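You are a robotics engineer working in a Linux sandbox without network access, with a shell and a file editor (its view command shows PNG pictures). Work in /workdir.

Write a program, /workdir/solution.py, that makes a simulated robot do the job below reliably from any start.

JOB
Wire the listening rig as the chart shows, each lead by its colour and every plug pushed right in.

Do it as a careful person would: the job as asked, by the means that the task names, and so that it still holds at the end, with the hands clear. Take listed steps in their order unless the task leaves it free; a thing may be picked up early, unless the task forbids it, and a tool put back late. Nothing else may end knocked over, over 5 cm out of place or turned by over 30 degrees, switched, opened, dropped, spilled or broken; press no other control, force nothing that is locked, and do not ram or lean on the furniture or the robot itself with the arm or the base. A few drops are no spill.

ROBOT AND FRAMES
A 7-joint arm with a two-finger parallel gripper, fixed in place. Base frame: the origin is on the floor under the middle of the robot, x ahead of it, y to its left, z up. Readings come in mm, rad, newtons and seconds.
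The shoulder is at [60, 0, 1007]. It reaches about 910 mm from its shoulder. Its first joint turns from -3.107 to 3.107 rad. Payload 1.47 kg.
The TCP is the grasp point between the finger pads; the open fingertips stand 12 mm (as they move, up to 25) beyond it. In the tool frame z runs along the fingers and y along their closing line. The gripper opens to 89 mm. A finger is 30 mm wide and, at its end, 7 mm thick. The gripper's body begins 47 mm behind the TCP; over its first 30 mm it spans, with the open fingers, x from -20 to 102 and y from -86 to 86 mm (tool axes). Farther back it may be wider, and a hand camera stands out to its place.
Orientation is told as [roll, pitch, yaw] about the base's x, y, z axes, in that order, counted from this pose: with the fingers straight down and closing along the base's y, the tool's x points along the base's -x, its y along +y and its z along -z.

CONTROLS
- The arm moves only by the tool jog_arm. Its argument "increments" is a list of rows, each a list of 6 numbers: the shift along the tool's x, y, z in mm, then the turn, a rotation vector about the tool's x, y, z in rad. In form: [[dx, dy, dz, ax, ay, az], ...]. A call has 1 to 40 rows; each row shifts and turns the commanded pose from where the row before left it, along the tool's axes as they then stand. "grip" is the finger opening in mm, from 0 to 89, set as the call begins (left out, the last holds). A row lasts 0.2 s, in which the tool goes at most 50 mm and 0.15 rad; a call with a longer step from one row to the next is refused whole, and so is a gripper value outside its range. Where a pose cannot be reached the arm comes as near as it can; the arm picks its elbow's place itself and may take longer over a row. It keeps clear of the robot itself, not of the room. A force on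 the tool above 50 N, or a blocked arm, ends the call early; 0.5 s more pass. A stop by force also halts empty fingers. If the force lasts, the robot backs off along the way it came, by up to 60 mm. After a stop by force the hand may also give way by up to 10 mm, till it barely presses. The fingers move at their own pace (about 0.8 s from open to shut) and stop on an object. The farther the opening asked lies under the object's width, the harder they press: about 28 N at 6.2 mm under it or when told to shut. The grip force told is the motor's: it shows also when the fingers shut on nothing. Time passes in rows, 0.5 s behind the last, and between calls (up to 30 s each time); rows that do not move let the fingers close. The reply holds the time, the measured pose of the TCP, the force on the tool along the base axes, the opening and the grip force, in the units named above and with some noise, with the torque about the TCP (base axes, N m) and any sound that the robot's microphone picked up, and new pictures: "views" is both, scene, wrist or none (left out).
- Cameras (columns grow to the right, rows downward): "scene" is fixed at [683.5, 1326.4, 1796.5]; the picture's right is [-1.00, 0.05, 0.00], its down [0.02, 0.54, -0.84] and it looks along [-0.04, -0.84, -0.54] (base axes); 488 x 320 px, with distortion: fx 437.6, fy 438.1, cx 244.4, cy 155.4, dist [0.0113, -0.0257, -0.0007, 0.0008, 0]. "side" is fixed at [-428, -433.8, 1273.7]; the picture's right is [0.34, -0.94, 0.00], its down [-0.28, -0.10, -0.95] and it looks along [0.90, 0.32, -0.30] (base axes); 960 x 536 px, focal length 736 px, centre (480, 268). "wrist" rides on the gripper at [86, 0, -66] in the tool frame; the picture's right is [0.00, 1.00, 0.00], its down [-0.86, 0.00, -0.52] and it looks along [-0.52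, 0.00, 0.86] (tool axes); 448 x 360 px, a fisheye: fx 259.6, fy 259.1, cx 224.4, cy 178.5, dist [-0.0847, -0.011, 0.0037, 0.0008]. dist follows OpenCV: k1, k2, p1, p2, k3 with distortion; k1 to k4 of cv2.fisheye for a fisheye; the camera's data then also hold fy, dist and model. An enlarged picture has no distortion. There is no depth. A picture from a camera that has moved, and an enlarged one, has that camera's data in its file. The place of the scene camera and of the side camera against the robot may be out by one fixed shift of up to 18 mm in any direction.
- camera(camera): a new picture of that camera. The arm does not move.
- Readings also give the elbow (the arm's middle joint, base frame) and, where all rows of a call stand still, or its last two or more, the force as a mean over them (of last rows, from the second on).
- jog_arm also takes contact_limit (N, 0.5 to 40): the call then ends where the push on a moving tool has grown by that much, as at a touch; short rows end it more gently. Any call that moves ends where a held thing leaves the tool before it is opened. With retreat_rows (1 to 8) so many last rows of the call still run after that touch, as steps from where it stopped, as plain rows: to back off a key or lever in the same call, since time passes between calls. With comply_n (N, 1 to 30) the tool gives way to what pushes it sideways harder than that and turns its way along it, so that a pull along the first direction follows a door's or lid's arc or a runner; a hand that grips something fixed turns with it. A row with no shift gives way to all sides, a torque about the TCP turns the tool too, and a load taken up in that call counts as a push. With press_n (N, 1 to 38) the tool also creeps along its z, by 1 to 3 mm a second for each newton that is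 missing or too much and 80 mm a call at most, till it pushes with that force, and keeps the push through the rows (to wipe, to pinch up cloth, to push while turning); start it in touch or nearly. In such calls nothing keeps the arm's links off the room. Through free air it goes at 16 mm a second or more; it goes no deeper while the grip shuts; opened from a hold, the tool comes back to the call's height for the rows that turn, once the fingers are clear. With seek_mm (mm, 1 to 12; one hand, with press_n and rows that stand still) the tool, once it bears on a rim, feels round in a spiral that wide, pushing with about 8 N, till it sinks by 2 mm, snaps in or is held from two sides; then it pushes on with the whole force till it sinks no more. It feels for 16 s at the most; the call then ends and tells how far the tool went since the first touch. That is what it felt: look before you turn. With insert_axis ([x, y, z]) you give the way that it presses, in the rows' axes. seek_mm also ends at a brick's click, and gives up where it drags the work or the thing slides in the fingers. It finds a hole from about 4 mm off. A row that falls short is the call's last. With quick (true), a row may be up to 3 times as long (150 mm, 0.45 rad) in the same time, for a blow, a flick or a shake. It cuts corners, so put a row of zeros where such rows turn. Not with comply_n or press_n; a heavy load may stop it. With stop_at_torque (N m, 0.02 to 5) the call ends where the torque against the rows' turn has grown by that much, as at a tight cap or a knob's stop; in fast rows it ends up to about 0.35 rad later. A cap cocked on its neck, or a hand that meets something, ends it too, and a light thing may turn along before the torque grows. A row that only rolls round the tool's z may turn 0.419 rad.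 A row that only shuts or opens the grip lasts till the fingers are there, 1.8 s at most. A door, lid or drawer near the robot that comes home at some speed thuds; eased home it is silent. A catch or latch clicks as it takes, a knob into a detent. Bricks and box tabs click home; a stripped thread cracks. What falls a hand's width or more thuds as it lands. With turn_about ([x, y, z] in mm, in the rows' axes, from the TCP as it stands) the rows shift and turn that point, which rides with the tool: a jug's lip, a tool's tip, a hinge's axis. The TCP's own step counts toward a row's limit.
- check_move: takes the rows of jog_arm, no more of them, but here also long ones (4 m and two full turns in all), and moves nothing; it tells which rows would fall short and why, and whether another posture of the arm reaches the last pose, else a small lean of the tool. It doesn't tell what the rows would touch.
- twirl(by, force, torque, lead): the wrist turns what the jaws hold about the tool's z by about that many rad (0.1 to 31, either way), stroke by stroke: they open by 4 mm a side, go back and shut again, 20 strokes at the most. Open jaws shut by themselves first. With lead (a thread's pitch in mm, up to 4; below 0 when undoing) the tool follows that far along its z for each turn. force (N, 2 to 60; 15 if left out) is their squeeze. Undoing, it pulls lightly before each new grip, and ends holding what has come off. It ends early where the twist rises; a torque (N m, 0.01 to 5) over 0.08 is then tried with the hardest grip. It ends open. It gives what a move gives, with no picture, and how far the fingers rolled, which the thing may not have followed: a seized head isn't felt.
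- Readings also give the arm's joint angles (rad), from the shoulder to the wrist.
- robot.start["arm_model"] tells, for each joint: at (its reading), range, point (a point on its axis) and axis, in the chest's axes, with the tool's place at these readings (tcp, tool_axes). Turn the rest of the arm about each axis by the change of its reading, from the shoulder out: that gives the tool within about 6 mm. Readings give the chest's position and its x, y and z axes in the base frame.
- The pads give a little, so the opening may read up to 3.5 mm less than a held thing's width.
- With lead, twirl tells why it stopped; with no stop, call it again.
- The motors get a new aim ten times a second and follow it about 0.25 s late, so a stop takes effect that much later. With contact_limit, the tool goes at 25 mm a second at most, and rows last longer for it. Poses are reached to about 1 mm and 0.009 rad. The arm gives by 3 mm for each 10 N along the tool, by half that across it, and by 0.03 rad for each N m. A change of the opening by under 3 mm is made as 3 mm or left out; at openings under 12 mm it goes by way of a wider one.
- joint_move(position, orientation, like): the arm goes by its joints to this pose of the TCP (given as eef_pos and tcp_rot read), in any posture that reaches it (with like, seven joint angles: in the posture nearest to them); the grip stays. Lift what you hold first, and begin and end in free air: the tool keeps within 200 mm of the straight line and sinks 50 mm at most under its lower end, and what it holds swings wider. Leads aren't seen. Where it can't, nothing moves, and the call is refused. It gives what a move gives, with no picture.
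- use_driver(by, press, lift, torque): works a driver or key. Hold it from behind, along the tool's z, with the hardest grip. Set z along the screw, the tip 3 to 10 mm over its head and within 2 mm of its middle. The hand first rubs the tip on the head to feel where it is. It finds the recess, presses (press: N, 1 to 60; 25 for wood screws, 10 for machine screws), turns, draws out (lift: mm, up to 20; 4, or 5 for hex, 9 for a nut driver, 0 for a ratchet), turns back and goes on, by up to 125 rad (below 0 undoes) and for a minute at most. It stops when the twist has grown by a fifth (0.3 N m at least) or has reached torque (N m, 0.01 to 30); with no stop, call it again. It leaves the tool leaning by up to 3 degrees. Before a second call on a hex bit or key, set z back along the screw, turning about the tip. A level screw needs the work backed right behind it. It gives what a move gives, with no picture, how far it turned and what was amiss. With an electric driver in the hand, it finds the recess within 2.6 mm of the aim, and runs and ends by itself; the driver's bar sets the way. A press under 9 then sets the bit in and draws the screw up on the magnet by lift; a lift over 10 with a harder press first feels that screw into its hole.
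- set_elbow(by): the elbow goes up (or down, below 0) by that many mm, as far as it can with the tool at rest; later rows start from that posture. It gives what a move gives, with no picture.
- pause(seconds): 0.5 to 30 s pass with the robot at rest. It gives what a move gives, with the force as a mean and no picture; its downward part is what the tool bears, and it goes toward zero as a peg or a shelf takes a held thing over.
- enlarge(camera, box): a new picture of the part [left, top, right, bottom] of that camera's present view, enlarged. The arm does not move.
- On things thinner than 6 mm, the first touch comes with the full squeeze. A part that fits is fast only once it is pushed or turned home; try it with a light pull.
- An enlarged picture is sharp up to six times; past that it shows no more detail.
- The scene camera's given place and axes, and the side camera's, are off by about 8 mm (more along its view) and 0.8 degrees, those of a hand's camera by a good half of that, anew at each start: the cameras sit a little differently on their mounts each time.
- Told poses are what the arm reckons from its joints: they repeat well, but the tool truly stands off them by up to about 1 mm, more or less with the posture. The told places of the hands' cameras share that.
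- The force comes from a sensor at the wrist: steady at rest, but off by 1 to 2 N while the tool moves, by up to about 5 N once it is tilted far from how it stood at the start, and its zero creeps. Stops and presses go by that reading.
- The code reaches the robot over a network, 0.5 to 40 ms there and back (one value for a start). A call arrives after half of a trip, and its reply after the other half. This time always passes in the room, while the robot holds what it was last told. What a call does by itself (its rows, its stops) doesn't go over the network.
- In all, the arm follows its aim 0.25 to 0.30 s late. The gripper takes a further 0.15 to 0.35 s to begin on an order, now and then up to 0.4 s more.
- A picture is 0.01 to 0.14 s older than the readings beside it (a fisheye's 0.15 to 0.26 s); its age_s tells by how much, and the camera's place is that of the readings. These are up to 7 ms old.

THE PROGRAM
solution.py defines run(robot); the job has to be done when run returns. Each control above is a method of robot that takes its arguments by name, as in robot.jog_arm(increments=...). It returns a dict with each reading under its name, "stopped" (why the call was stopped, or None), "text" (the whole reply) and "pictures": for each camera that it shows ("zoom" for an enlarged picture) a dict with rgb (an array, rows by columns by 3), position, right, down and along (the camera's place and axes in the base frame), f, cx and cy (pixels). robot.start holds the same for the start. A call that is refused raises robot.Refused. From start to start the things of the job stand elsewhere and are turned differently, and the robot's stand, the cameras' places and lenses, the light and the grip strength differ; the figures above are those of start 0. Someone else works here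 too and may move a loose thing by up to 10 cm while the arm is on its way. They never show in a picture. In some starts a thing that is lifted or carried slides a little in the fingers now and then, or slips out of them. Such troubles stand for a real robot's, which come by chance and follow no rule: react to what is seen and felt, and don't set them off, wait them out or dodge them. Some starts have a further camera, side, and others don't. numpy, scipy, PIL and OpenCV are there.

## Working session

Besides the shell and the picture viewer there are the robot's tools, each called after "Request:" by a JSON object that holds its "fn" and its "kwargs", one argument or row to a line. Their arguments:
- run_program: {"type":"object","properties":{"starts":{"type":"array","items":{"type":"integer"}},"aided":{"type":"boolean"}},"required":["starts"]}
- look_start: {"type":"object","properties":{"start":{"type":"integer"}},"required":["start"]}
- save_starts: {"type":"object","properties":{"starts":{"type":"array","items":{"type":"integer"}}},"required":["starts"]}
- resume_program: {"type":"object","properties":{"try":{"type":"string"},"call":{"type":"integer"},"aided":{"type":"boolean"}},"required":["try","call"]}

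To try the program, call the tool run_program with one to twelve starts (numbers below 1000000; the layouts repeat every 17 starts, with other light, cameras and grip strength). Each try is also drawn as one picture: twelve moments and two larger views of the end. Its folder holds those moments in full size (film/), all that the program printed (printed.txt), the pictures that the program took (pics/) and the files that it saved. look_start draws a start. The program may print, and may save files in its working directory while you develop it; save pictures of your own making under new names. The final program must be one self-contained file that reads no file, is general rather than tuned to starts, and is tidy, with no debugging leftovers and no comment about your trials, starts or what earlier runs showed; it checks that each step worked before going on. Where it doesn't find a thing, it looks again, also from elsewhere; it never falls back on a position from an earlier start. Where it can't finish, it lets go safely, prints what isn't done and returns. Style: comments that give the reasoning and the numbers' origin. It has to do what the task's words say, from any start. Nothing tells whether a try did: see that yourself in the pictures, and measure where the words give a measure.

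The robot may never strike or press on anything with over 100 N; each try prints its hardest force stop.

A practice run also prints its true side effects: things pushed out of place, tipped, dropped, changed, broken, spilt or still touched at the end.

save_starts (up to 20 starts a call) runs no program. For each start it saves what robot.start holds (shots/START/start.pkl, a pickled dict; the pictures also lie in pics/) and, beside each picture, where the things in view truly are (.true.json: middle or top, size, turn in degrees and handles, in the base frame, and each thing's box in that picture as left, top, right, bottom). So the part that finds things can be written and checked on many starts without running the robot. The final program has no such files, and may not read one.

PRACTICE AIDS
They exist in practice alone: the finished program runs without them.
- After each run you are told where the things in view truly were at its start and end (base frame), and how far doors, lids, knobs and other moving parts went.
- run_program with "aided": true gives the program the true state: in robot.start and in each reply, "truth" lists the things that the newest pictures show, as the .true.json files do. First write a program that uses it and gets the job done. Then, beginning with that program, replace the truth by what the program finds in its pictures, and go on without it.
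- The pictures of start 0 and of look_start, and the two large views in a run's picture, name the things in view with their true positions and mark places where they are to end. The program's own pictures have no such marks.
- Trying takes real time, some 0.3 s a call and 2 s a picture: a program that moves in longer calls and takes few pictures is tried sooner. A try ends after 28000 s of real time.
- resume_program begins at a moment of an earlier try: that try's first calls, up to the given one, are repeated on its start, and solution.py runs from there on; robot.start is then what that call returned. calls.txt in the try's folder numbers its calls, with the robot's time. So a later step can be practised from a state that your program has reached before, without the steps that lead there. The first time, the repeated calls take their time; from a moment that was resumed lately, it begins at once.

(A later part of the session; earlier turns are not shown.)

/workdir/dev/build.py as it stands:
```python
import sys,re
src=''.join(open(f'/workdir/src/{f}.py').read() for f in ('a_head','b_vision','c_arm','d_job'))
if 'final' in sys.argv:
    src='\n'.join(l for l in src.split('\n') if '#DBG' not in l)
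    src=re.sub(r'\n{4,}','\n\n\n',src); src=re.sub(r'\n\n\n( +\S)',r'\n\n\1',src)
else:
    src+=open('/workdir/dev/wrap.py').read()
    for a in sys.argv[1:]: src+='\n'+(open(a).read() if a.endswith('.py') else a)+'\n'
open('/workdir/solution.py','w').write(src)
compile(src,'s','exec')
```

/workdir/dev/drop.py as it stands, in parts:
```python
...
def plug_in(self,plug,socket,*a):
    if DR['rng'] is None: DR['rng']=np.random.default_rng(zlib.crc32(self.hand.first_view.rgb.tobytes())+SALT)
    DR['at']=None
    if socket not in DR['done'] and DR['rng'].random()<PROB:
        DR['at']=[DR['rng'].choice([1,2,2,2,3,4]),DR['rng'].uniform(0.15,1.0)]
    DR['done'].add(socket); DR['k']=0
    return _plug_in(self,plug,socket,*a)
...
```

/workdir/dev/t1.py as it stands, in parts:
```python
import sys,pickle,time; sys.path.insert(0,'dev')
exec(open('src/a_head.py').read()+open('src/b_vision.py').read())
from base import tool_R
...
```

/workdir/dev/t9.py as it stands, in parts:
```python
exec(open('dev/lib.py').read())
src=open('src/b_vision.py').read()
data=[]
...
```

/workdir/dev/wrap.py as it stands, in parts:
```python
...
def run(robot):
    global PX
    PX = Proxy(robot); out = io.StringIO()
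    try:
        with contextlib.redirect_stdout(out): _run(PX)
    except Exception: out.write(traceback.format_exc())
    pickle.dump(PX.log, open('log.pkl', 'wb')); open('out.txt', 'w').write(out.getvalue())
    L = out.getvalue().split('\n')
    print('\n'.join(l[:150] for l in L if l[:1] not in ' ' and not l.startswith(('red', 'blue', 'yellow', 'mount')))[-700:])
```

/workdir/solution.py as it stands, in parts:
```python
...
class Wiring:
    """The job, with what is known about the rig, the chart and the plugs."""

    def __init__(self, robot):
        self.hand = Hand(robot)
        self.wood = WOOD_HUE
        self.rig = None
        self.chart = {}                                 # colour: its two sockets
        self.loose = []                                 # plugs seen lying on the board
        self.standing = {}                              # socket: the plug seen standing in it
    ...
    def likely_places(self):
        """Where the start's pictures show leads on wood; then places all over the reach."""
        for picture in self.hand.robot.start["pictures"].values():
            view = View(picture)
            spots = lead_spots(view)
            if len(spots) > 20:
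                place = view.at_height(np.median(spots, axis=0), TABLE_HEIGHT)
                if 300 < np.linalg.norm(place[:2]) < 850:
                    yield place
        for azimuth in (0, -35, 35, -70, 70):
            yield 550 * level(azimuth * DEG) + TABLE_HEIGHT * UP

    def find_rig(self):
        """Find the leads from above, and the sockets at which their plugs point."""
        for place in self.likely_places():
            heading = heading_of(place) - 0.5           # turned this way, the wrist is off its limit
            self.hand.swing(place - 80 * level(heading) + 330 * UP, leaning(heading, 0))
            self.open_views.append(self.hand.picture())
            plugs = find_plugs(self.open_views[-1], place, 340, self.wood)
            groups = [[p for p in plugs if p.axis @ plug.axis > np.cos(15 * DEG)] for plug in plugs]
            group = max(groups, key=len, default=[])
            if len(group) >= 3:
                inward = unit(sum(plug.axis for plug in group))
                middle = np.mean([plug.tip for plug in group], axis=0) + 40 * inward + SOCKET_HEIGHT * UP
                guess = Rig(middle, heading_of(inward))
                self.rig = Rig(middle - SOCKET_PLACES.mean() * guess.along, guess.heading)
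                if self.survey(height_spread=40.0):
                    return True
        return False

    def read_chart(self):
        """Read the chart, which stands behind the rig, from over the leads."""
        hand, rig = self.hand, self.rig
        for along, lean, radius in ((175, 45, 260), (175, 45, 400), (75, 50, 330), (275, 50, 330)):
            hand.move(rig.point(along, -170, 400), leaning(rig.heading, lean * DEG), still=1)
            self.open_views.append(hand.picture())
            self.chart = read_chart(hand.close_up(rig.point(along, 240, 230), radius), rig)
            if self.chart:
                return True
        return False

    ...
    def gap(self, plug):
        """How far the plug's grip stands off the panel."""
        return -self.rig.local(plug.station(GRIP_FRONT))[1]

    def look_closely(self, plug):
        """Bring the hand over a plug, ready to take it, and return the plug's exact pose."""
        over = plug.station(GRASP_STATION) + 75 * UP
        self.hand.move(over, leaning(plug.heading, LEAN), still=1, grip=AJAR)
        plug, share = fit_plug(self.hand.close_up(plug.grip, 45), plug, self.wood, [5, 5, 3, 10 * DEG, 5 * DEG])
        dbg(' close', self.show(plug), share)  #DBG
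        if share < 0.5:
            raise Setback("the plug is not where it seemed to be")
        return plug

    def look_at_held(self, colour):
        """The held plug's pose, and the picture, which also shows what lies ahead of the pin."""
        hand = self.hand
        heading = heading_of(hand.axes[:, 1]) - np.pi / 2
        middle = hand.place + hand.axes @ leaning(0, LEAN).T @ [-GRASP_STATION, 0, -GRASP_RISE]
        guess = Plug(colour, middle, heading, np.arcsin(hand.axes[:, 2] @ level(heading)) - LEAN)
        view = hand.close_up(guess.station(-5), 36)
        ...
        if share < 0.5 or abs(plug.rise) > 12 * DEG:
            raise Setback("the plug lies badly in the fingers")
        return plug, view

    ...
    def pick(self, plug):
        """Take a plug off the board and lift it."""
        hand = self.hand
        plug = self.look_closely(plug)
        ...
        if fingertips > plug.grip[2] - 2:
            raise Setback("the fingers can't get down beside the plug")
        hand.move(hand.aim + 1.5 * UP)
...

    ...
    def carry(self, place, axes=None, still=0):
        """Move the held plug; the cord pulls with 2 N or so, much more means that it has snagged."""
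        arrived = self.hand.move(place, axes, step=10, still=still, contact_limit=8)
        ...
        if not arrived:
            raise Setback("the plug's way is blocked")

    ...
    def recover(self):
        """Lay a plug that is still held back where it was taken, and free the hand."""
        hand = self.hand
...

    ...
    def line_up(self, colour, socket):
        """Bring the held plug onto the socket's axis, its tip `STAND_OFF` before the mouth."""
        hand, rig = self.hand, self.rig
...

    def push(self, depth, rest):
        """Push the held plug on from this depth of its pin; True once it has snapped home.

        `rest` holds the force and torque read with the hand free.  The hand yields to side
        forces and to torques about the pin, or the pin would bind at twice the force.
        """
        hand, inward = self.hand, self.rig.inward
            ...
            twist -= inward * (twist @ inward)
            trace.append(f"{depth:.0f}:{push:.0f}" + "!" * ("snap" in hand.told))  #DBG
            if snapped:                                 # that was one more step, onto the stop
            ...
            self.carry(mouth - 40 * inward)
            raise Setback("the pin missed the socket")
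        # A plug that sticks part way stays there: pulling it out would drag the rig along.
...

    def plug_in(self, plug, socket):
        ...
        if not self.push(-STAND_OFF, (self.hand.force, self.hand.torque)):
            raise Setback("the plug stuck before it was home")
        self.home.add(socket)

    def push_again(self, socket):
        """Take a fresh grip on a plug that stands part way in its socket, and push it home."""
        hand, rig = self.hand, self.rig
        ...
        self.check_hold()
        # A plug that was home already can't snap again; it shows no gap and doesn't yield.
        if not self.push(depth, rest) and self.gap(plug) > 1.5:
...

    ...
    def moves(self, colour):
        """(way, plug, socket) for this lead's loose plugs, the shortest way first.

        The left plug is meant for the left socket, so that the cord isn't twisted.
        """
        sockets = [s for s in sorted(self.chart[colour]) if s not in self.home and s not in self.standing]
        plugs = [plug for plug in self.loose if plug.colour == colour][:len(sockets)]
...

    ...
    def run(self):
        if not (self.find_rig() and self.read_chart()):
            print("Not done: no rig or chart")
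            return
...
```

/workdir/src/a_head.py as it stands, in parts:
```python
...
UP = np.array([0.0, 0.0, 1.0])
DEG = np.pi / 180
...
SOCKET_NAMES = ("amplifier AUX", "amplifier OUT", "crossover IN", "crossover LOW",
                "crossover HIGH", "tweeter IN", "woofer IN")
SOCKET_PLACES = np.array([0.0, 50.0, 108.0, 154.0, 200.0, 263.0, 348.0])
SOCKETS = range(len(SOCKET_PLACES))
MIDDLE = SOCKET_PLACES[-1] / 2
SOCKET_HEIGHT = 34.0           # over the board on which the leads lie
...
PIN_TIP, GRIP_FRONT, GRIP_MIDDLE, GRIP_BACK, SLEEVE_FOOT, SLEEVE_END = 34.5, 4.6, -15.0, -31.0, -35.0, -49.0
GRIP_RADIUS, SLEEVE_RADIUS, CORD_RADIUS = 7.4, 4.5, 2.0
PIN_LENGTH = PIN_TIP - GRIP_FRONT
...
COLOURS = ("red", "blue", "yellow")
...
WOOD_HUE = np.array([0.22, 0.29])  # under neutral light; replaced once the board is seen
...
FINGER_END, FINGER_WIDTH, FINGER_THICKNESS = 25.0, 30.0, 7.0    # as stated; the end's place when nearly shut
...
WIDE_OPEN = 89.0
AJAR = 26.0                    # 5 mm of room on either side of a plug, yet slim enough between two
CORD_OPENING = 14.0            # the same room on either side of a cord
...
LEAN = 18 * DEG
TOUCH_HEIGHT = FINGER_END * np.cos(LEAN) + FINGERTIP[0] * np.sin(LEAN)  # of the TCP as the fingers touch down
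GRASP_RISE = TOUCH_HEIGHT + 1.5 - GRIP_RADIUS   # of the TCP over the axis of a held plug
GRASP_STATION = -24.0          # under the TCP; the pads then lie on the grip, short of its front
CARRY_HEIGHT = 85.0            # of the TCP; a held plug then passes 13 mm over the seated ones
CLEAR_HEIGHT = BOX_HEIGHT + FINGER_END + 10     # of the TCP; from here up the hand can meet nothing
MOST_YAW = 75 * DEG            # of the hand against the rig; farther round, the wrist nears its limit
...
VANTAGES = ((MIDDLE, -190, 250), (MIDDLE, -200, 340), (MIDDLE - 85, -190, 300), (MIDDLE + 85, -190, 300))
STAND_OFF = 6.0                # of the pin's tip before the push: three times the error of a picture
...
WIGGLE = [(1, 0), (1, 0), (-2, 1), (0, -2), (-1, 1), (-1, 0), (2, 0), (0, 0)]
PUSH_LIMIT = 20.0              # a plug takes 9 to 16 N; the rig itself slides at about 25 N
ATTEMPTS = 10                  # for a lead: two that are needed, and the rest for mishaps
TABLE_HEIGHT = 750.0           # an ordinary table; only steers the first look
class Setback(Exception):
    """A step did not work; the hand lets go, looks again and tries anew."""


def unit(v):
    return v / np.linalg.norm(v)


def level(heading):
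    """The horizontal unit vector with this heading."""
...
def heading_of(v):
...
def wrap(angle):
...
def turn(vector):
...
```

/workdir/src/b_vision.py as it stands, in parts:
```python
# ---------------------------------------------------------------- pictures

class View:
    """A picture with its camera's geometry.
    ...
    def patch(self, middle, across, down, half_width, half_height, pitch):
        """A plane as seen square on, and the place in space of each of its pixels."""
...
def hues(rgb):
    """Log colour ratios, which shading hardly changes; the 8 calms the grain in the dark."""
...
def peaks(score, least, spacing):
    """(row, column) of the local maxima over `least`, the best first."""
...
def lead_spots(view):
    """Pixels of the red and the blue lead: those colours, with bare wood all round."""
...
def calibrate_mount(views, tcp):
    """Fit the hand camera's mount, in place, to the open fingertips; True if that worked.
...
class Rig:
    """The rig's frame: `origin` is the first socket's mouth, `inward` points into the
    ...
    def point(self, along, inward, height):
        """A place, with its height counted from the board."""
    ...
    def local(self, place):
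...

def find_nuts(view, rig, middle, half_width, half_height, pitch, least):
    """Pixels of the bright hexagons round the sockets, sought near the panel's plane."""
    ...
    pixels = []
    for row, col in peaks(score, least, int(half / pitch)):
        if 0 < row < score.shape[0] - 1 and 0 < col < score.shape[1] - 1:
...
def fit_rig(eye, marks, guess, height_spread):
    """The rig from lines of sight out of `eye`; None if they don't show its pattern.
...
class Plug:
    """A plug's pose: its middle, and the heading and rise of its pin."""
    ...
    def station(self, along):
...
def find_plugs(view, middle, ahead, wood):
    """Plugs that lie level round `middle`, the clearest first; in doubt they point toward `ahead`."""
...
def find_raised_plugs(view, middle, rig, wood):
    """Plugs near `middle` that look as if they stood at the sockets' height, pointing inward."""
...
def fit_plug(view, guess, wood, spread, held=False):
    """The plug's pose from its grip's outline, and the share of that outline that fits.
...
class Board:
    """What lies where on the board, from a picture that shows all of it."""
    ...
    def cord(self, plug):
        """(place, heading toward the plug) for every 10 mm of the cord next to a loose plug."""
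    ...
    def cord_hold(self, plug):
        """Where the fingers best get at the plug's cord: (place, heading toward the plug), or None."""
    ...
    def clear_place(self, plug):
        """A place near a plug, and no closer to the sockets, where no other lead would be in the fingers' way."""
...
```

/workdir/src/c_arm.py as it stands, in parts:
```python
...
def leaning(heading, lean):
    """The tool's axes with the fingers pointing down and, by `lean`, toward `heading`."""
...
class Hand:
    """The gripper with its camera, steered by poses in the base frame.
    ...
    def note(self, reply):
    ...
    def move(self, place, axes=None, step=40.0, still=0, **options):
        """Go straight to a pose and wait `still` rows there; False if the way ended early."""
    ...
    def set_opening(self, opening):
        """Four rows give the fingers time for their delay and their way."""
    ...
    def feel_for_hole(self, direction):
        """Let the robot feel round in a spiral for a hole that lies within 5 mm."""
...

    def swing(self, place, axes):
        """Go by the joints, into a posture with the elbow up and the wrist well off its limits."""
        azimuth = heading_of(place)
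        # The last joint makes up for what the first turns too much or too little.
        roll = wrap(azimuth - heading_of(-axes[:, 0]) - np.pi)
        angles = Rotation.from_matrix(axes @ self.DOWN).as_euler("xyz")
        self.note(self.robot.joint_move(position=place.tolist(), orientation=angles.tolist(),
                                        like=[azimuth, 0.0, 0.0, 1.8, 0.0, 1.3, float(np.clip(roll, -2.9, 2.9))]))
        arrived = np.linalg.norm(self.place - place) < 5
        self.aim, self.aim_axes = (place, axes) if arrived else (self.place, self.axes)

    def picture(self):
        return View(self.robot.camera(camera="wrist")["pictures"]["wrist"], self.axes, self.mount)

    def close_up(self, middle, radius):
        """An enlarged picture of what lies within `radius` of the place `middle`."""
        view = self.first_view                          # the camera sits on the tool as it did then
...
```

View /workdir/v/a.png

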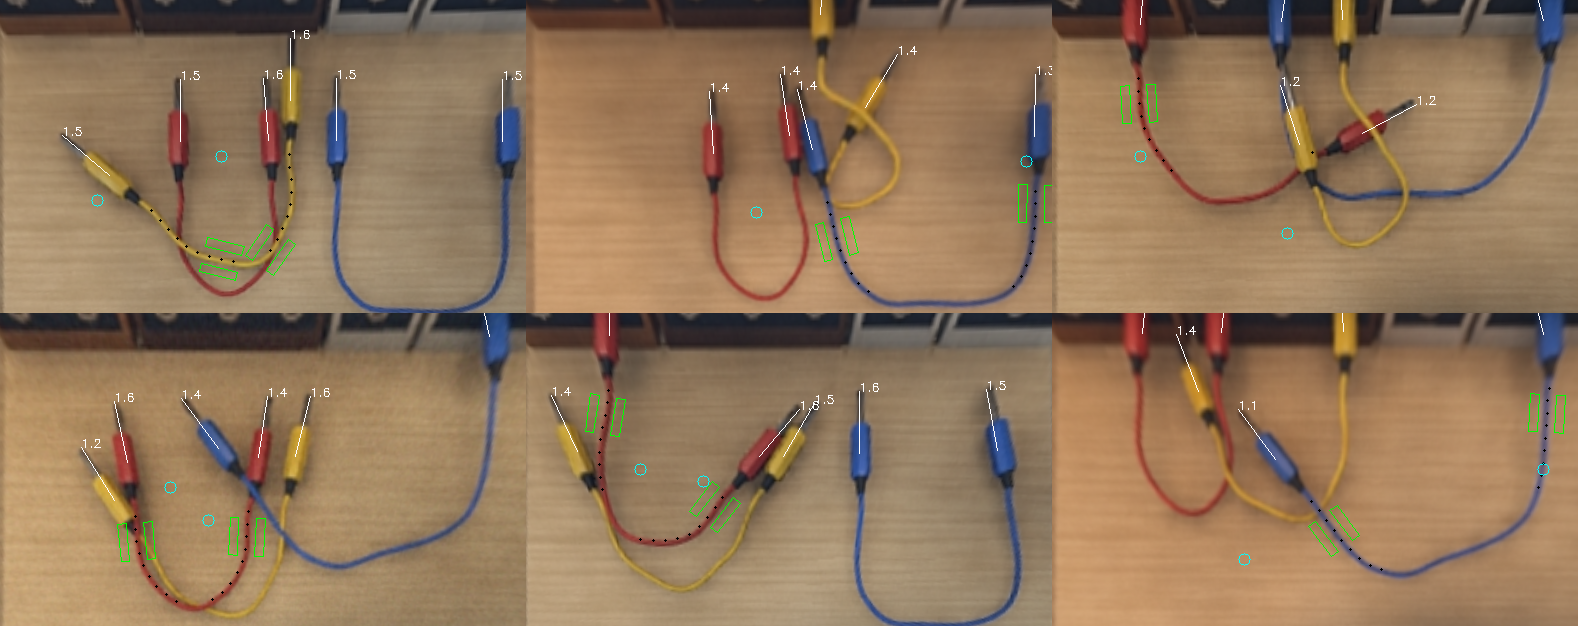

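```bash
cd /workdir && cat > src/d_job.py <<'EOF'
# ---------------------------------------------------------------- the job

def dbg(*a):  #DBG
    print(*[np.round(x, 1) if isinstance(x, (np.ndarray, float, tuple)) else x for x in a])  #DBG


class Wiring:
    """The job, with what is known about the rig, the chart and the plugs."""

    def __init__(self, robot):
        self.hand = Hand(robot)
        self.wood = WOOD_HUE
        self.rig = self.board = None
        self.chart = {}                                 # colour: its two sockets
        self.loose = []                                 # plugs seen lying on the board
        self.standing = {}                              # socket: the plug seen standing in it
        self.home = set()                               # sockets in which a plug was felt to go home
        self.open_views = [self.hand.first_view]        # pictures that show the open fingers
        self.taken_at = None                            # the hand's pose as it took the plug it holds
        self.hemmed_in = None                           # the place of a plug that could not be taken

    def show(self, plug):  #DBG
        return f"{plug.colour[0]}{np.round(self.rig.local(plug.middle)).astype(int)}{wrap(plug.heading - self.rig.heading) / DEG:.0f},{plug.rise / DEG:.0f} {getattr(plug, 'score', 0):.1f}".replace('  ', ' ')  #DBG

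    # -------- looking

    def likely_places(self):
        """Where the start's pictures show leads on wood; then places all over the reach."""
        for picture in self.hand.robot.start["pictures"].values():
            view = View(picture)
            spots = lead_spots(view)
            if len(spots) > 20:
                place = view.at_height(np.median(spots, axis=0), TABLE_HEIGHT)
                if 300 < np.linalg.norm(place[:2]) < 850:
                    yield place
        for azimuth in (0, -35, 35, -70, 70):
            yield 550 * level(azimuth * DEG) + TABLE_HEIGHT * UP

    def find_rig(self):
        """Find the leads from above, and the sockets at which their plugs point."""
        for place in self.likely_places():
            heading = heading_of(place) - 0.5           # turned this way, the wrist is off its limit
            if not self.hand.swing(place - 80 * level(heading) + 330 * UP, leaning(heading, 0)):
                continue
            self.open_views.append(self.hand.picture())
            plugs = find_plugs(self.open_views[-1], place, heading, self.wood)
            groups = [[p for p in plugs if p.axis @ plug.axis > np.cos(15 * DEG)] for plug in plugs]
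            group = max(groups, key=len, default=[])
            if len(group) >= 3:
                inward = unit(sum(plug.axis for plug in group))
                middle = np.mean([plug.tip for plug in group], axis=0) + 40 * inward + SOCKET_HEIGHT * UP
                guess = Rig(middle, heading_of(inward))
                self.rig = Rig(middle - MIDDLE * guess.along, guess.heading)
                if any(self.look_from(vantage, height_spread=40.0) for vantage in VANTAGES):
                    return
        raise GiveUp("the rig was not found")

    def read_chart(self):
        """Read the chart, which stands behind the rig, from over the leads."""
        hand, rig = self.hand, self.rig
        for aside, lean, radius in ((0, 45, 260), (0, 45, 400), (-100, 50, 330), (100, 50, 330)):
            hand.move(rig.point(MIDDLE + aside, -170, 400), leaning(rig.heading, lean * DEG), still=1)
            self.open_views.append(hand.picture())
            self.chart = read_chart(hand.close_up(rig.point(MIDDLE + aside, 240, 230), radius), rig) or {}
            if self.chart:
                return
        raise GiveUp("the chart could not be read")

    def calibrate(self):
        """Find the hand camera's true place; each further look gives the fingers a new background."""
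        for vantage in VANTAGES:
            if calibrate_mount(self.open_views, self.hand.first_place):
                return
            self.look_from(vantage, height_spread=40.0)
        print("The hand camera could not be calibrated; going on with its stated place.")

    def look_from(self, vantage, height_spread):
        """Find the rig and the plugs from one place; False if the rig is not to be seen."""
        hand, guess = self.hand, self.rig
        hand.move(guess.point(*vantage), leaning(guess.heading, 10 * DEG), still=1, grip=WIDE_OPEN)
        wide = hand.picture()
        self.open_views.append(wide)
        nuts, raised = [], []
        for aside in (-135, 135):                       # two close-ups cover the row, with 100 mm to spare
            middle = guess.point(vantage[0] + aside, 0, SOCKET_HEIGHT)
            view = hand.close_up(middle, 0.6 * vantage[2])
            nuts += [view.ray(pixel) for pixel in find_nuts(view, guess, middle, 170, 110, 0.7)[:8]]
            raised += find_raised_plugs(view, middle, guess, self.wood) if self.chart else []
        marks = [(ray, SOCKETS) for ray in nuts]
        marks += [(unit(p.station(GRIP_FRONT) - wide.place), self.chart[p.colour]) for p in raised]
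        rig = fit_rig(wide.place, marks, guess, height_spread)
        if rig is None:
            return False
        self.rig = rig
        bare, _ = wide.patch(rig.point(MIDDLE, -130, 0), rig.along, rig.inward, 170, 110, 2.0)
        self.wood = np.median(hues(bare), axis=(0, 1))
        self.board = Board(wide, rig, self.wood)
        self.standing = {socket: plug for plug in raised for socket in self.chart[plug.colour]
                         if abs((plug.tip - rig.socket(socket)) @ rig.along) < 4
                         and -8 < self.gap(plug) < PIN_LENGTH - 3}
        # A socket has no plug right in it, whatever was felt, if its nut or a gap shows.
        self.home -= {socket for socket in SOCKETS for ray in nuts
                      if np.linalg.norm(np.cross(rig.socket(socket) - wide.place, ray)) < 2.5}
        self.home -= {socket for socket, plug in self.standing.items() if self.gap(plug) > 4}
        # A plug in a socket would also pass for one that lies farther along the line of sight.
        self.loose = [plug for plug in find_plugs(wide, rig.point(MIDDLE, -110, GRIP_RADIUS), rig.heading, self.wood)
                      if rig.local(plug.grip)[1] < -5 and all(
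                          np.linalg.norm(np.cross(other.grip - wide.place, unit(plug.grip - wide.place))) > 10
                          or other.colour != plug.colour for other in self.standing.values())]
        dbg(' survey', len(PX.log), rig.origin, rig.heading / DEG, len(marks), self.home, {k: round(float(self.gap(p)), 1) for k, p in self.standing.items()}, *[self.show(p) for p in self.loose])  #DBG
        return True

    def survey(self, colours, height_spread=1.0):
        """Find everything anew, as it may have moved; look from elsewhere while plugs of `colours` are missing."""
        found = False
        for vantage in VANTAGES:
            if self.look_from(vantage, height_spread):
                found = True
                if all(len(self.lying(colour)) == len(self.empty(colour)) for colour in colours):
                    return
        if not found:
            raise GiveUp("the rig is no longer to be seen")

    def gap(self, plug):
        """How far the plug's grip stands off the panel."""
        return -self.rig.local(plug.station(GRIP_FRONT))[1]

    def empty(self, colour):
        """This lead's sockets that have no plug in them, from left to right."""
        return [s for s in sorted(self.chart[colour]) if s not in self.home and s not in self.standing]

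    def lying(self, colour):
        """This lead's loose plugs, from left to right; any beyond their number are the least clear, and false."""
        plugs = [plug for plug in self.loose if plug.colour == colour][:len(self.empty(colour))]
        return sorted(plugs, key=lambda plug: plug.grip @ self.rig.along)

    def look_closely(self, plug):
        """Bring the hand over a plug, ready to take it, and return the plug's exact pose."""
        self.hover(plug.station(GRASP_STATION) + 75 * UP, leaning(plug.heading, LEAN), AJAR)
        plug, share = fit_plug(self.hand.close_up(plug.grip, 45), plug, self.wood, [5, 5, 3, 10 * DEG, 5 * DEG])
        dbg(' close', self.show(plug), share)  #DBG
        if share < 0.5:
            raise Setback("the plug is hidden or has moved")
        return plug

    def look_at_held(self, colour):
        """The held plug's pose, and the picture, which also shows what lies ahead of the pin."""
        hand = self.hand
        heading = heading_of(hand.axes[:, 1]) - np.pi / 2
        middle = hand.place + hand.axes @ leaning(0, LEAN).T @ [-GRASP_STATION, 0, -GRASP_RISE]
        guess = Plug(colour, middle, heading, np.arcsin(hand.axes[:, 2] @ level(heading)) - LEAN)
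        view = hand.close_up(guess.station(-5), 36)
        # The pads leave the plug free to slide and to tip only within their own plane.
        plug, share = fit_plug(view, guess, self.wood, [2.5, 0.5, 2.5, 0.5 * DEG, 8 * DEG], held=True)
        dbg('  held', (plug.grip - guess.grip) @ guess.frame.T, (plug.heading - guess.heading) / DEG, (plug.rise - guess.rise) / DEG, share, hand.opening)  #DBG
        if share < 0.5 or abs(plug.rise) > 12 * DEG:
            raise Setback("the plug lies badly in the fingers")
        return plug, view

    # -------- taking and carrying a plug

    def at_height(self, place, height):
        """The place over `place` at this height over the board."""
        return place + (self.rig.board + height - place[2]) * UP

    def hover(self, place, axes, opening):
        """Go fast to a safe height, then down to `place` by feel."""
        if not (self.hand.move(self.at_height(place, CLEAR_HEIGHT), axes, grip=opening)
                and self.hand.move(place, step=10, still=1, contact_limit=6)):
            raise Setback("the hand can't get over the plug")

    def touch_down(self, spot):
        """Feel down to the board, which the TCP should meet at `spot`; tell by how much it fell short."""
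        if self.hand.move(spot + 6 * UP, step=5, contact_limit=4):
            self.hand.move(spot - 7 * UP, step=1, contact_limit=3)      # 7: beyond a survey's error
        dbg('  touch', self.hand.place[2] - spot[2], self.hand.force)  #DBG
        return self.hand.place[2] - spot[2]

    def pick(self, plug):
        """Take a plug off the board and lift it."""
        hand = self.hand
        if abs(wrap(plug.heading - self.rig.heading)) > MOST_YAW:
            raise Setback("the plug lies crosswise")
        plug = self.look_closely(plug)
        spot = self.at_height(plug.station(GRASP_STATION), TOUCH_HEIGHT)
        hand.move(spot + 45 * UP, leaning(plug.heading, LEAN), step=10, still=1, contact_limit=6)
        if self.touch_down(spot) > GRIP_RADIUS:
            raise Setback("the fingers can't get down beside the plug")
        hand.move(hand.aim + 1.5 * UP)
        self.taken_at = hand.aim, hand.aim_axes
        hand.set_opening(0)
        self.check_hold()
        # Drawn back first, the pin comes out from under a cord that lies over it.
        self.carry(hand.aim - 20 * level(plug.heading) + 6 * UP)
        self.carry(self.at_height(hand.aim, CARRY_HEIGHT))

    def check_hold(self):
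        """The grip is 15 mm over its flats and 16 over its edges; less, and it is slipping out."""
        if not 14 < self.hand.opening < 17.5:
            raise Setback(f"the fingers have no firm hold of the plug (opening {self.hand.opening} mm)")

    def carry(self, place, axes=None, still=0):
        """Move the held plug; the cord pulls with 2 N or so, much more means that it has snagged."""
        arrived = self.hand.move(place, axes, step=10, still=still, contact_limit=8)
        if not arrived:  #DBG
            dbg('  stop', np.array(self.rig.local(self.hand.place)), self.hand.force, self.hand.told.split('\n')[-1][:60])  #DBG
        self.check_hold()
        if not arrived:
            raise Setback("the plug's way is blocked")

    def let_go(self):
        """Open and rise, by feel: a cord that caught on a finger would drag the rig along."""
        hand = self.hand
        self.taken_at = None
        if hand.place[2] < self.rig.board + CLEAR_HEIGHT - 5:
            hand.set_opening(AJAR)
            hand.move(hand.aim + 30 * UP - 9 * self.rig.inward, step=10, contact_limit=8)
            hand.move(self.at_height(hand.aim, CARRY_HEIGHT + 40), step=10, contact_limit=8)

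    def recover(self):
        """Lay a plug that is still held back where it was taken, and free the hand."""
        hand = self.hand
        if self.taken_at and hand.opening > 2 * CORD_RADIUS and np.linalg.norm(hand.place - self.taken_at[0]) > 5:
            place, axes = self.taken_at
            if np.linalg.norm((hand.place - place)[:2]) > 30:
                hand.move(self.at_height(hand.aim, CARRY_HEIGHT), step=10, contact_limit=8)
            hand.move(place + (hand.aim[2] - place[2]) * UP, axes, step=10, contact_limit=8)
            hand.move(hand.aim + (place[2] - hand.aim[2]) * UP, step=5, contact_limit=3)
        self.let_go()

    def draw_out(self, plug):
        """Pull a plug that the fingers can't get at to a clear place, by its cord."""
        hand, rig = self.hand, self.rig
        hold = self.board.cord_hold(plug)
        if hold is None:
            raise Setback("the plug's cord is hidden")
        spot, heading = self.at_height(hold[0], FINGER_END), hold[1]
        # The fingers hold a cord either way round; the wrist has more room to the right.
        yaw = wrap(heading - rig.heading)
        first_yaw = (yaw + 115 * DEG) % np.pi - 115 * DEG
        last_yaw = np.clip(first_yaw - yaw, -115 * DEG, 65 * DEG)
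        self.hover(spot + 50 * UP, leaning(rig.heading + first_yaw, 0), CORD_OPENING)
        self.touch_down(spot)
        hand.move(hand.aim + 1.0 * UP)                  # what the arm gave under the touch
        hand.set_opening(0)
        dbg('  cord', np.array(rig.local(spot)), yaw / DEG, hand.opening, np.array(rig.local(self.board.clear_place(plug))))  #DBG
        if hand.opening < 1:
            raise Setback("the fingers missed the cord")
        # The plug trails the fingers: first out from among its neighbours, then over their cords.
        trail = np.linalg.norm(hold[0] - plug.grip)
        goal = self.board.clear_place(plug) - trail * level(heading + last_yaw - first_yaw)
        if hand.move(hand.aim - 25 * level(heading) + 15 * UP, step=5, contact_limit=4):
            hand.move(self.at_height(goal, FINGER_END + 0.4 * trail), leaning(rig.heading + last_yaw, 0),
                      step=5, contact_limit=4)
        dbg('  drawn', np.array(rig.local(hand.place)), hand.opening, hand.force)  #DBG
        hand.move(self.at_height(hand.aim, FINGER_END + 3), step=5, contact_limit=3)
        self.let_go()

    # -------- plugging in

    def line_up(self, colour, socket):
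        """Bring the held plug onto the socket's axis, its tip `STAND_OFF` before the mouth."""
        hand, rig = self.hand, self.rig
        # With the tip 40 mm away, the socket's nut shows just over it.
        stand = rig.socket(socket) + (GRASP_STATION - PIN_TIP - 40) * rig.inward + GRASP_RISE * UP
        self.carry(self.at_height(stand, CARRY_HEIGHT), leaning(rig.heading, LEAN))
        self.carry(stand, still=1)
        plug, view = self.look_at_held(colour)
        mouth = rig.socket(socket)
        nuts = find_nuts(view, rig, mouth, 8, 8, 0.25)
        if nuts:
            # The picture gives the line of sight; the place along it is the survey's.
            ray = view.ray(nuts[0])
            mouth = view.place + ray * (ray @ (mouth - view.place))
        dbg('  nut', len(nuts), np.array(rig.local(mouth)) - rig.local(rig.socket(socket)), 'shift', (mouth - plug.tip) @ np.array([rig.along, rig.inward, UP]).T)  #DBG
        # The pin starts a degree high, since the wrist gives that much under the push.
        levelling = turn(rig.along * np.clip(DEG - plug.rise, -8 * DEG, 8 * DEG))
        place = mouth - STAND_OFF * rig.inward + levelling @ (hand.place - plug.tip)
        self.carry(place, levelling @ hand.aim_axes, still=2)

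    def push(self, depth, rest):
        """Push the held plug on from this depth of its pin; True once it has snapped home.

        `rest` holds the force and torque read with the hand free.  The hand yields to side
        forces and to torques about the pin, or the pin would bind at twice the force.
        """
        hand, inward = self.hand, self.rig.inward
        mouth = hand.place - depth * inward             # the TCP's place with the tip at the mouth
        push, side, twist, stalls, sought, snapped = 0.0, np.zeros(3), np.zeros(3), 0, False, False
        trace = []  #DBG
        while stalls < len(WIGGLE) and depth < PIN_LENGTH + 10:     # the rig may give way a little
            step = 2.5 if push < 8 else 1.5 if push < PUSH_LIMIT - 2 else 0.0
            rotation = np.clip(0.05 * twist, -0.01, 0.01) if push > 6 else np.zeros(3)
            if step == 0:
                rotation = (WIGGLE[stalls][0] * self.rig.along + WIGGLE[stalls][1] * UP) * DEG
                stalls += 1
            pin = hand.place + (PIN_TIP - GRASP_STATION - max(depth, 0) / 2) * inward - GRASP_RISE * UP
            # 0.3 mm/N is what the arm gives, so one step about cancels a side force.
            hand.move(pin + turn(rotation) @ (hand.aim - pin) + step * inward + 0.3 * side,
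                      turn(rotation) @ hand.aim_axes, still=2)
            force = hand.force - rest[0]
            depth, push = (hand.place - mouth) @ inward, -force @ inward
            side = force + push * inward
            twist = hand.torque - rest[1] - np.cross(pin - hand.place, force) / 1000
            twist -= inward * (twist @ inward)
            trace.append(f"{depth:.0f}:{push:.0f}" + "!" * ("snap" in hand.told))  #DBG
            if snapped or hand.opening < 12:            # one more step, onto the stop; or the hold is lost
                break
            snapped = "snap" in hand.told
            if depth < 4 and push > 6:                  # the pin has met the nut or the panel
                if sought:
                    break
                hand.feel_for_hole(inward)
                trace.append('seek')  #DBG
                depth, push, side, sought = (hand.place - mouth) @ inward, 0.0, np.zeros(3), True
        dbg('  push', ' '.join(trace), 'drift', (hand.place - mouth) @ np.array([self.rig.along, UP]).T, np.arcsin(hand.axes[:, 2] @ inward) / DEG)  #DBG
        hand.move(hand.place, still=1)                  # takes the load off
        if depth < 4:
            self.carry(mouth - 40 * inward)
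            raise Setback("the pin missed the socket")
        # A plug that sticks part way stays there: pulling it out would drag the rig along.
        self.let_go()
        return snapped

    def plug_in(self, plug, socket):
        """Take a loose plug and seat it; one that could not be taken before is drawn clear instead."""
        if self.hemmed_in is not None and np.linalg.norm(plug.grip - self.hemmed_in) < 25:
            self.hemmed_in = None
            return self.draw_out(plug)
        self.hemmed_in = plug.grip                      # until it is seen to come free
        self.pick(plug)
        self.line_up(plug.colour, socket)
        self.hemmed_in = None
        if not self.push(-STAND_OFF, (self.hand.force, self.hand.torque)):
            raise Setback("the plug stuck before it was home")
        self.home.add(socket)

    def push_again(self, socket):
        """Take a fresh grip on a plug that stands part way in its socket, and push it home."""
        hand, rig = self.hand, self.rig
        plug = self.look_closely(self.standing[socket])
        spot, depth = plug.station(GRASP_STATION) + GRASP_RISE * UP, PIN_LENGTH - self.gap(plug)
        hand.move(spot + 30 * UP, leaning(rig.heading, LEAN), step=10, contact_limit=6)
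        if not hand.move(spot, step=5, still=2, contact_limit=4):
            raise Setback("the fingers can't get down beside the plug")
        rest = hand.force, hand.torque
        hand.set_opening(0)
        self.check_hold()
        # A plug that was home already can't snap again; it shows no gap and doesn't yield.
        if not self.push(depth, rest) and self.gap(plug) > 1.5:
            raise Setback("the plug stuck before it was home")
        self.home.add(socket)

    # -------- the order of work

    def moves(self, colour):
        """(way, plug, socket) for this lead's loose plugs, the shortest way first.

        A seated lead hangs in a long loop, which would pin down any plug that still lies
        before its sockets.  Then its plugs change sides: crossed, the cord curls up short.
        """
        plugs, sockets = self.lying(colour), self.empty(colour)
        left, right = SOCKET_PLACES[sorted(self.chart[colour])] + [-AJAR, AJAR]
        if any(left < self.rig.local(plug.grip)[0] < right
               for other in COLOURS if other != colour for plug in self.lying(other)):
            sockets.reverse()
        pairs = zip(plugs, sockets) if len(plugs) == len(sockets) else itertools.product(plugs, sockets)
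        return sorted(((np.linalg.norm(plug.tip - self.rig.socket(socket)), plug, socket) for plug, socket in pairs),
                      key=lambda move: move[0])

    def advance(self, colour):
        """Take the next step with this lead."""
        for socket in self.chart[colour]:
            if socket in self.standing and socket not in self.home:
                dbg(colour, 'again', socket)  #DBG
                return self.push_again(socket)
        moves = self.moves(colour)
        if not moves:
            raise Setback("its loose plug is not to be seen")
        dbg(colour, moves[0][2])  #DBG
        self.plug_in(*moves[0][1:])

    def wire(self, colour):
        """Seat both plugs of a lead, and look after each step whether it worked."""
        for _ in range(ATTEMPTS):
            if self.home.issuperset(self.chart[colour]):
                return
            try:
                self.advance(colour)
            except Setback as setback:
                print(f"Setback with the {colour} lead: {setback}.")
                self.recover()
            self.survey([colour])

    def run(self):
        try:
            self.find_rig()
            self.read_chart()
            self.calibrate()
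            dbg('mount', self.hand.mount[:3], self.chart)  #DBG
            self.survey(COLOURS, height_spread=8.0)     # the calibration has shifted the rig
            # The lead with the longest way goes first, while no seated plugs are in its way.
            order = sorted(COLOURS, key=lambda colour: -sum(move[0] for move in self.moves(colour)))
            for colour in order * 2:                    # a lead that failed may be free by the second round
                self.wire(colour)
        except (GiveUp, self.hand.robot.Refused) as trouble:
            print(f"Giving up: {trouble}.")
            if self.rig:
                self.recover()
        undone = [f"{colour} plug into {SOCKET_NAMES[socket]}"
                  for colour, sockets in self.chart.items() for socket in sockets if socket not in self.home]
        if undone or not self.chart:
            print("Not done:", ", ".join(undone) or "any of the leads")
        else:
            print("Done: all plugs are home as the chart shows.")


def run(robot):
    Wiring(robot).run()
EOF
python3 - <<'EOF'
p='src/a_head.py'; s=open(p).read()
s=s.replace('''tries anew."""
''','''tries anew."""


class GiveUp(Exception):
    """The job can't go on."""
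''')
open(p,'w').write(s)
p='src/b_vision.py'; s=open(p).read()
s=s.replace("def find_nuts(view, rig, middle, half_width, half_height, pitch, least):","def find_nuts(view, rig, middle, half_width, half_height, pitch):")
s=s.replace("peaks(score, least, int(half / pitch)):","peaks(score, 0.6, int(half / pitch)):")
open(p,'w').write(s)
p='src/c_arm.py'; s=open(p).read()
a=s.index('    def swing'); b=s.index('    def picture')
s=s[:a]+'''    def swing(self, place, axes):
        """Go by the joints, into a posture with the elbow up and the wrist off its limits; False if it can't."""
        azimuth = heading_of(place)
        # The last joint makes up for what the first turns too much or too little.
        roll = wrap(azimuth - heading_of(-axes[:, 0]) - np.pi)
        posture = [azimuth, 0.0, 0.0, 1.8, 0.0, 1.3, float(np.clip(roll, -2.9, 2.9))]
        angles = Rotation.from_matrix(axes @ self.DOWN).as_euler("xyz")
        try:
            self.note(self.robot.joint_move(position=place.tolist(), orientation=angles.tolist(), like=posture))
        except self.robot.Refused:
            return False
        arrived = np.linalg.norm(self.place - place) < 5
        self.aim, self.aim_axes = (place, axes) if arrived else (self.place, self.axes)
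        return arrived

'''+s[b:]
open(p,'w').write(s)
p='dev/wrap.py'; s=open(p).read()
s=s.replace("[-700:])","[-260:])")
open(p,'w').write(s)
EOF
sed -i 's/\[1,2,2,2,3,4\]/[2,2,2,3,3,4]/' dev/drop.py
python3 dev/build.py 'SALT=0;PROB=0.6' dev/drop.py; python3 -m pyflakes solution.py 2>&1 | head
```

```text
python3.13: No module named pyflakes
```

```bash
cd /workdir && sed -i 's/hand.move(self.at_height(hand.aim, CARRY_HEIGHT + 40), step=10, contact_limit=8)/hand.move(self.at_height(hand.aim, CLEAR_HEIGHT), step=10, contact_limit=8)/' src/d_job.py && python3 dev/build.py 'SALT=0;PROB=0.6' dev/drop.py
```

```text
(no output)
```

Request:
{"fn": "run_program", "kwargs": {
  "starts": [0,2,3,4,8,16,18,4004],
  "aided": true
}}

```text
start 0: the program ran to its end; ended at 735 s after 445 calls; force stops 0; side effects: none; picture: runs/018_start0/film.png
truly, at the start (base frame, mm): red lead middle [595.0, 62.0, 757.0]; red plug middle [688.0, 19.0, 761.0], turned -137.0 degrees; red plug middle [633.0, -33.0, 761.0], turned -137.0 degrees; blue lead middle [471.0, -32.0, 757.0]; blue plug middle [597.0, -67.0, 761.0], turned -137.0 degrees; blue plug middle [499.0, -160.0, 761.0], turned -137.0 degrees; yellow lead middle [682.0, 144.0, 757.0]; yellow plug middle [775.0, 101.0, 761.0], turned -137.0 degrees; yellow plug middle [720.0, 50.0, 761.0], turned -137.0 degrees
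truly, at the end (base frame, mm): red lead middle [696.0, 58.0, 780.0]; red plug middle [782.0, 11.0, 788.0], turned -137.0 degrees; red plug middle [740.0, -29.0, 788.0], turned -136.0 degrees; blue lead middle [572.0, -50.0, 775.0]; blue plug middle [565.0, -194.0, 788.0], turned -137.0 degrees; blue plug middle [706.0, -61.0, 788.0], turned -136.0 degrees; yellow lead middle [591.0, -87.0, 783.0]; yellow plug middle [627.0, -135.0, 788.0], turned -137.0 degrees; yellow plug middle [673.0, -92.0, 788.0], turned -136.0 degrees; listening rig middle [639.0, -32.0, 817.0], turned -137.0 degrees; wiring chart middle [844.0, -282.0, 933.0], turned -134.0 degrees
e fingers have no firm hold of the plug (opening 0.0 mm).
Setback with the red lead: the fingers have no firm hold of the plug (opening 0.0 mm).
Setback with the red lead: the fingers can't get down beside the plug.
Done: all plugs are home as the chart shows.

start 2: the program ran to its end; ended at 1175 s after 679 calls; force stops 0; side effects: none; picture: runs/018_start2/film.png
truly, at the start (base frame, mm): red lead middle [490.0, -181.0, 757.0]; red plug middle [527.0, -276.0, 761.0], turned -180.0 degrees; red plug middle [452.0, -276.0, 761.0], turned -180.0 degrees; blue lead middle [335.0, -164.0, 757.0]; blue plug middle [402.0, -276.0, 761.0], turned -180.0 degrees; blue plug middle [267.0, -276.0, 761.0], turned -180.0 degrees; yellow lead middle [610.0, -181.0, 757.0]; yellow plug middle [647.0, -276.0, 761.0], turned -180.0 degrees; yellow plug middle [572.0, -276.0, 761.0], turned -180.0 degrees
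truly, at the end (base frame, mm): red lead middle [597.0, -236.0, 767.0]; red plug middle [533.0, -346.0, 788.0], turned 179.0 degrees; red plug middle [561.0, -166.0, 762.0], turned 69.0 degrees; blue lead middle [402.0, -252.0, 770.0]; blue plug middle [293.0, -346.0, 788.0], turned -180.0 degrees; blue plug middle [487.0, -346.0, 788.0], turned 180.0 degrees; yellow lead middle [388.0, -274.0, 774.0]; yellow plug middle [378.0, -346.0, 788.0], turned 180.0 degrees; yellow plug middle [440.0, -346.0, 788.0], turned -180.0 degrees; listening rig middle [457.0, -279.0, 817.0], turned -180.0 degrees; wiring chart middle [461.0, -594.0, 933.0], turned 180.0 degrees
ies crosswise.
Setback with the red lead: the plug lies crosswise.
Setback with the red lead: the plug lies crosswise.
Setback with the red lead: the plug lies crosswise.
Setback with the red lead: the plug lies crosswise.
Not done: red plug into amplifier OUT

start 3: the program ran to its end; ended at 497 s after 319 calls; force stops 0; side effects: none; picture: runs/018_start3/film.png
truly, at the start (base frame, mm): red lead middle [498.0, 229.0, 757.0]; red plug middle [592.0, 189.0, 761.0], turned -134.0 degrees; red plug middle [540.0, 135.0, 761.0], turned -134.0 degrees; blue lead middle [378.0, 129.0, 757.0]; blue plug middle [505.0, 100.0, 761.0], turned -134.0 degrees; blue plug middle [411.0, 3.0, 761.0], turned -134.0 degrees; yellow lead middle [581.0, 315.0, 757.0]; yellow plug middle [676.0, 276.0, 761.0], turned -134.0 degrees; yellow plug middle [623.0, 222.0, 761.0], turned -134.0 degrees; listening rig middle [545.0, 137.0, 817.0], turned -134.0 degrees; wiring chart middle [755.0, -94.0, 933.0], turned -137.0 degrees
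truly, at the end (base frame, mm): red lead middle [598.0, 229.0, 780.0]; red plug middle [686.0, 186.0, 788.0], turned -134.0 degrees; red plug middle [646.0, 144.0, 788.0], turned -134.0 degrees; blue lead middle [480.0, 116.0, 775.0]; blue plug middle [479.0, -28.0, 788.0], turned -134.0 degrees; blue plug middle [614.0, 111.0, 788.0], turned -134.0 degrees; yellow lead middle [498.0, 84.0, 774.0]; yellow plug middle [538.0, 33.0, 788.0], turned -134.0 degrees; yellow plug middle [582.0, 78.0, 788.0], turned -134.0 degrees; listening rig middle [545.0, 137.0, 817.0], turned -134.0 degrees; wiring chart middle [755.0, -94.0, 933.0], turned -137.0 degrees
Setback with the blue lead: the fingers have no firm hold of the plug (opening 0.0 mm).
Setback with the red lead: the fingers can't get down beside the plug.
Done: all plugs are home as the chart shows.

start 4: the program ran to its end; ended at 843 s after 492 calls; force stops 0; side effects: none; picture: runs/018_start4/film.png
truly, at the start (base frame, mm): red lead middle [572.0, 161.0, 757.0]; red plug middle [668.0, 126.0, 761.0], turned -132.0 degrees; red plug middle [618.0, 70.0, 761.0], turned -132.0 degrees; blue lead middle [456.0, 56.0, 757.0]; blue plug middle [585.0, 32.0, 761.0], turned -132.0 degrees; blue plug middle [495.0, -69.0, 761.0], turned -132.0 degrees; yellow lead middle [652.0, 251.0, 757.0]; yellow plug middle [748.0, 216.0, 761.0], turned -132.0 degrees; yellow plug middle [698.0, 160.0, 761.0], turned -132.0 degrees; listening rig middle [623.0, 72.0, 817.0], turned -132.0 degrees; wiring chart middle [829.0, -187.0, 933.0], turned -143.0 degrees
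truly, at the end (base frame, mm): red lead middle [672.0, 163.0, 780.0]; red plug middle [762.0, 127.0, 788.0], turned -132.0 degrees; red plug middle [724.0, 83.0, 788.0], turned -131.0 degrees; blue lead middle [572.0, 45.0, 773.0]; blue plug middle [565.0, -96.0, 788.0], turned -132.0 degrees; blue plug middle [693.0, 49.0, 788.0], turned -131.0 degrees; yellow lead middle [581.0, 15.0, 775.0]; yellow plug middle [621.0, -32.0, 788.0], turned -132.0 degrees; yellow plug middle [662.0, 15.0, 788.0], turned -131.0 degrees; listening rig middle [624.0, 72.0, 817.0], turned -132.0 degrees
 cord.
Setback with the blue lead: the plug is hidden or has moved.
Setback with the red lead: the fingers have no firm hold of the plug (opening 0.0 mm).
Setback with the blue lead: the plug is hidden or has moved.
Done: all plugs are home as the chart shows.

start 8: the program ran to its end; ended at 1087 s after 672 calls; force stops 0; side effects: none; picture: runs/018_start8/film.png
truly, at the start (base frame, mm): red lead middle [493.0, -350.0, 757.0]; red plug middle [530.0, -445.0, 761.0], turned -180.0 degrees; red plug middle [455.0, -445.0, 761.0], turned -180.0 degrees; blue lead middle [337.0, -334.0, 757.0]; blue plug middle [405.0, -446.0, 761.0], turned -180.0 degrees; blue plug middle [270.0, -446.0, 761.0], turned -180.0 degrees; yellow lead middle [612.0, -350.0, 757.0]; yellow plug middle [650.0, -445.0, 761.0], turned -180.0 degrees; yellow plug middle [575.0, -445.0, 761.0], turned -180.0 degrees; listening rig middle [460.0, -448.0, 817.0], turned -180.0 degrees
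truly, at the end (base frame, mm): red lead middle [510.0, -407.0, 769.0]; red plug middle [536.0, -515.0, 788.0], turned -180.0 degrees; red plug middle [461.0, -486.0, 762.0], turned 177.0 degrees; blue lead middle [411.0, -425.0, 768.0]; blue plug middle [296.0, -516.0, 788.0], turned 180.0 degrees; blue plug middle [490.0, -515.0, 788.0], turned -180.0 degrees; yellow lead middle [467.0, -428.0, 777.0]; yellow plug middle [416.0, -486.0, 768.0], turned 162.0 degrees; yellow plug middle [444.0, -515.0, 788.0], turned 180.0 degrees; listening rig middle [460.0, -448.0, 817.0], turned -180.0 degrees; wiring chart middle [443.0, -754.0, 933.0], turned 180.0 degrees
side the plug.
Setback with the red lead: the plug's cord is hidden.
Setback with the red lead: the fingers can't get down beside the plug.
Setback with the red lead: the plug's cord is hidden.
Not done: red plug into amplifier OUT, yellow plug into tweeter IN

start 16: the program ran to its end; ended at 1079 s after 696 calls; force stops 0; side effects: none; picture: runs/018_start16/film.png
truly, at the start (base frame, mm): red lead middle [597.0, 51.0, 757.0]; red plug middle [689.0, 6.0, 761.0], turned -138.0 degrees; red plug middle [633.0, -45.0, 761.0], turned -138.0 degrees; blue lead middle [471.0, -41.0, 757.0]; blue plug middle [596.0, -78.0, 761.0], turned -138.0 degrees; blue plug middle [496.0, -169.0, 761.0], turned -138.0 degrees; yellow lead middle [686.0, 131.0, 757.0]; yellow plug middle [778.0, 86.0, 761.0], turned -138.0 degrees; yellow plug middle [722.0, 36.0, 761.0], turned -138.0 degrees
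truly, at the end (base frame, mm): red lead middle [699.0, 45.0, 780.0]; red plug middle [783.0, -5.0, 788.0], turned -137.0 degrees; red plug middle [740.0, -45.0, 788.0], turned -137.0 degrees; blue lead middle [467.0, -52.0, 754.0]; blue plug middle [564.0, -208.0, 788.0], turned -137.0 degrees; blue plug middle [418.0, 35.0, 635.0], turned 136.0 degrees; yellow lead middle [595.0, -98.0, 793.0]; yellow plug middle [627.0, -150.0, 788.0], turned -137.0 degrees; yellow plug middle [673.0, -107.0, 788.0], turned -137.0 degrees; listening rig middle [639.0, -46.0, 817.0], turned -137.0 degrees
n.
Setback with the blue lead: its loose plug is not to be seen.
Setback with the blue lead: its loose plug is not to be seen.
Setback with the blue lead: its loose plug is not to be seen.
Not done: blue plug into crossover LOW, yellow plug into crossover HIGH

start 18: the program ran to its end; ended at 1000 s after 601 calls; force stops 0; side effects: none; picture: runs/018_start18/film.png
truly, at the start (base frame, mm): red lead middle [575.0, 17.0, 757.0]; red plug middle [669.0, -24.0, 761.0], turned -136.0 degrees; red plug middle [615.0, -77.0, 761.0], turned -136.0 degrees; blue lead middle [453.0, -79.0, 757.0]; blue plug middle [579.0, -112.0, 761.0], turned -136.0 degrees; blue plug middle [483.0, -206.0, 761.0], turned -136.0 degrees; yellow lead middle [661.0, 101.0, 757.0]; yellow plug middle [754.0, 59.0, 761.0], turned -136.0 degrees; yellow plug middle [701.0, 7.0, 761.0], turned -136.0 degrees; listening rig middle [620.0, -75.0, 817.0], turned -136.0 degrees
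truly, at the end (base frame, mm): red lead middle [670.0, 4.0, 780.0]; red plug middle [763.0, -32.0, 788.0], turned -135.0 degrees; red plug middle [722.0, -74.0, 788.0], turned -135.0 degrees; blue lead middle [551.0, -104.0, 778.0]; blue plug middle [553.0, -243.0, 788.0], turned -135.0 degrees; blue plug middle [690.0, -106.0, 788.0], turned 45.0 degrees; yellow lead middle [597.0, -87.0, 780.0]; yellow plug middle [582.0, -81.0, 762.0], turned -9.0 degrees; yellow plug middle [657.0, -138.0, 788.0], turned -135.0 degrees; listening rig middle [622.0, -79.0, 817.0], turned -135.0 degrees; wiring chart middle [820.0, -327.0, 933.0], turned -133.0 degrees
s cord is hidden.
Setback with the yellow lead: the fingers can't get down beside the plug.
Setback with the yellow lead: the plug's cord is hidden.
Setback with the yellow lead: the fingers can't get down beside the plug.
Not done: yellow plug into tweeter IN

start 4004: the program ran to its end; ended at 605 s after 372 calls; force stops 0; side effects: none; picture: runs/018_start4004/film.png
truly, at the start (base frame, mm): red lead middle [569.0, 169.0, 757.0]; red plug middle [665.0, 133.0, 761.0], turned -132.0 degrees; red plug middle [614.0, 78.0, 761.0], turned -132.0 degrees; blue lead middle [452.0, 66.0, 757.0]; blue plug middle [580.0, 41.0, 761.0], turned -132.0 degrees; blue plug middle [489.0, -59.0, 761.0], turned -132.0 degrees; yellow lead middle [650.0, 258.0, 757.0]; yellow plug middle [746.0, 222.0, 761.0], turned -132.0 degrees; yellow plug middle [695.0, 166.0, 761.0], turned -132.0 degrees; wiring chart middle [815.0, -169.0, 933.0], turned -132.0 degrees; listening rig middle [619.0, 80.0, 817.0], turned -132.0 degrees
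truly, at the end (base frame, mm): red lead middle [669.0, 171.0, 780.0]; red plug middle [759.0, 132.0, 788.0], turned -133.0 degrees; red plug middle [720.0, 89.0, 788.0], turned -132.0 degrees; blue lead middle [554.0, 56.0, 776.0]; blue plug middle [558.0, -88.0, 788.0], turned -133.0 degrees; blue plug middle [689.0, 55.0, 788.0], turned -132.0 degrees; yellow lead middle [575.0, 23.0, 774.0]; yellow plug middle [616.0, -25.0, 788.0], turned -133.0 degrees; yellow plug middle [658.0, 21.0, 788.0], turned -132.0 degrees; listening rig middle [620.0, 79.0, 817.0], turned -132.0 degrees; wiring chart middle [815.0, -169.0, 933.0], turned -132.0 degrees
tback with the yellow lead: the fingers missed the cord.
Setback with the blue lead: the fingers have no firm hold of the plug (opening 0.0 mm).
Setback with the red lead: the fingers can't get down beside the plug.
Done: all plugs are home as the chart shows.
```

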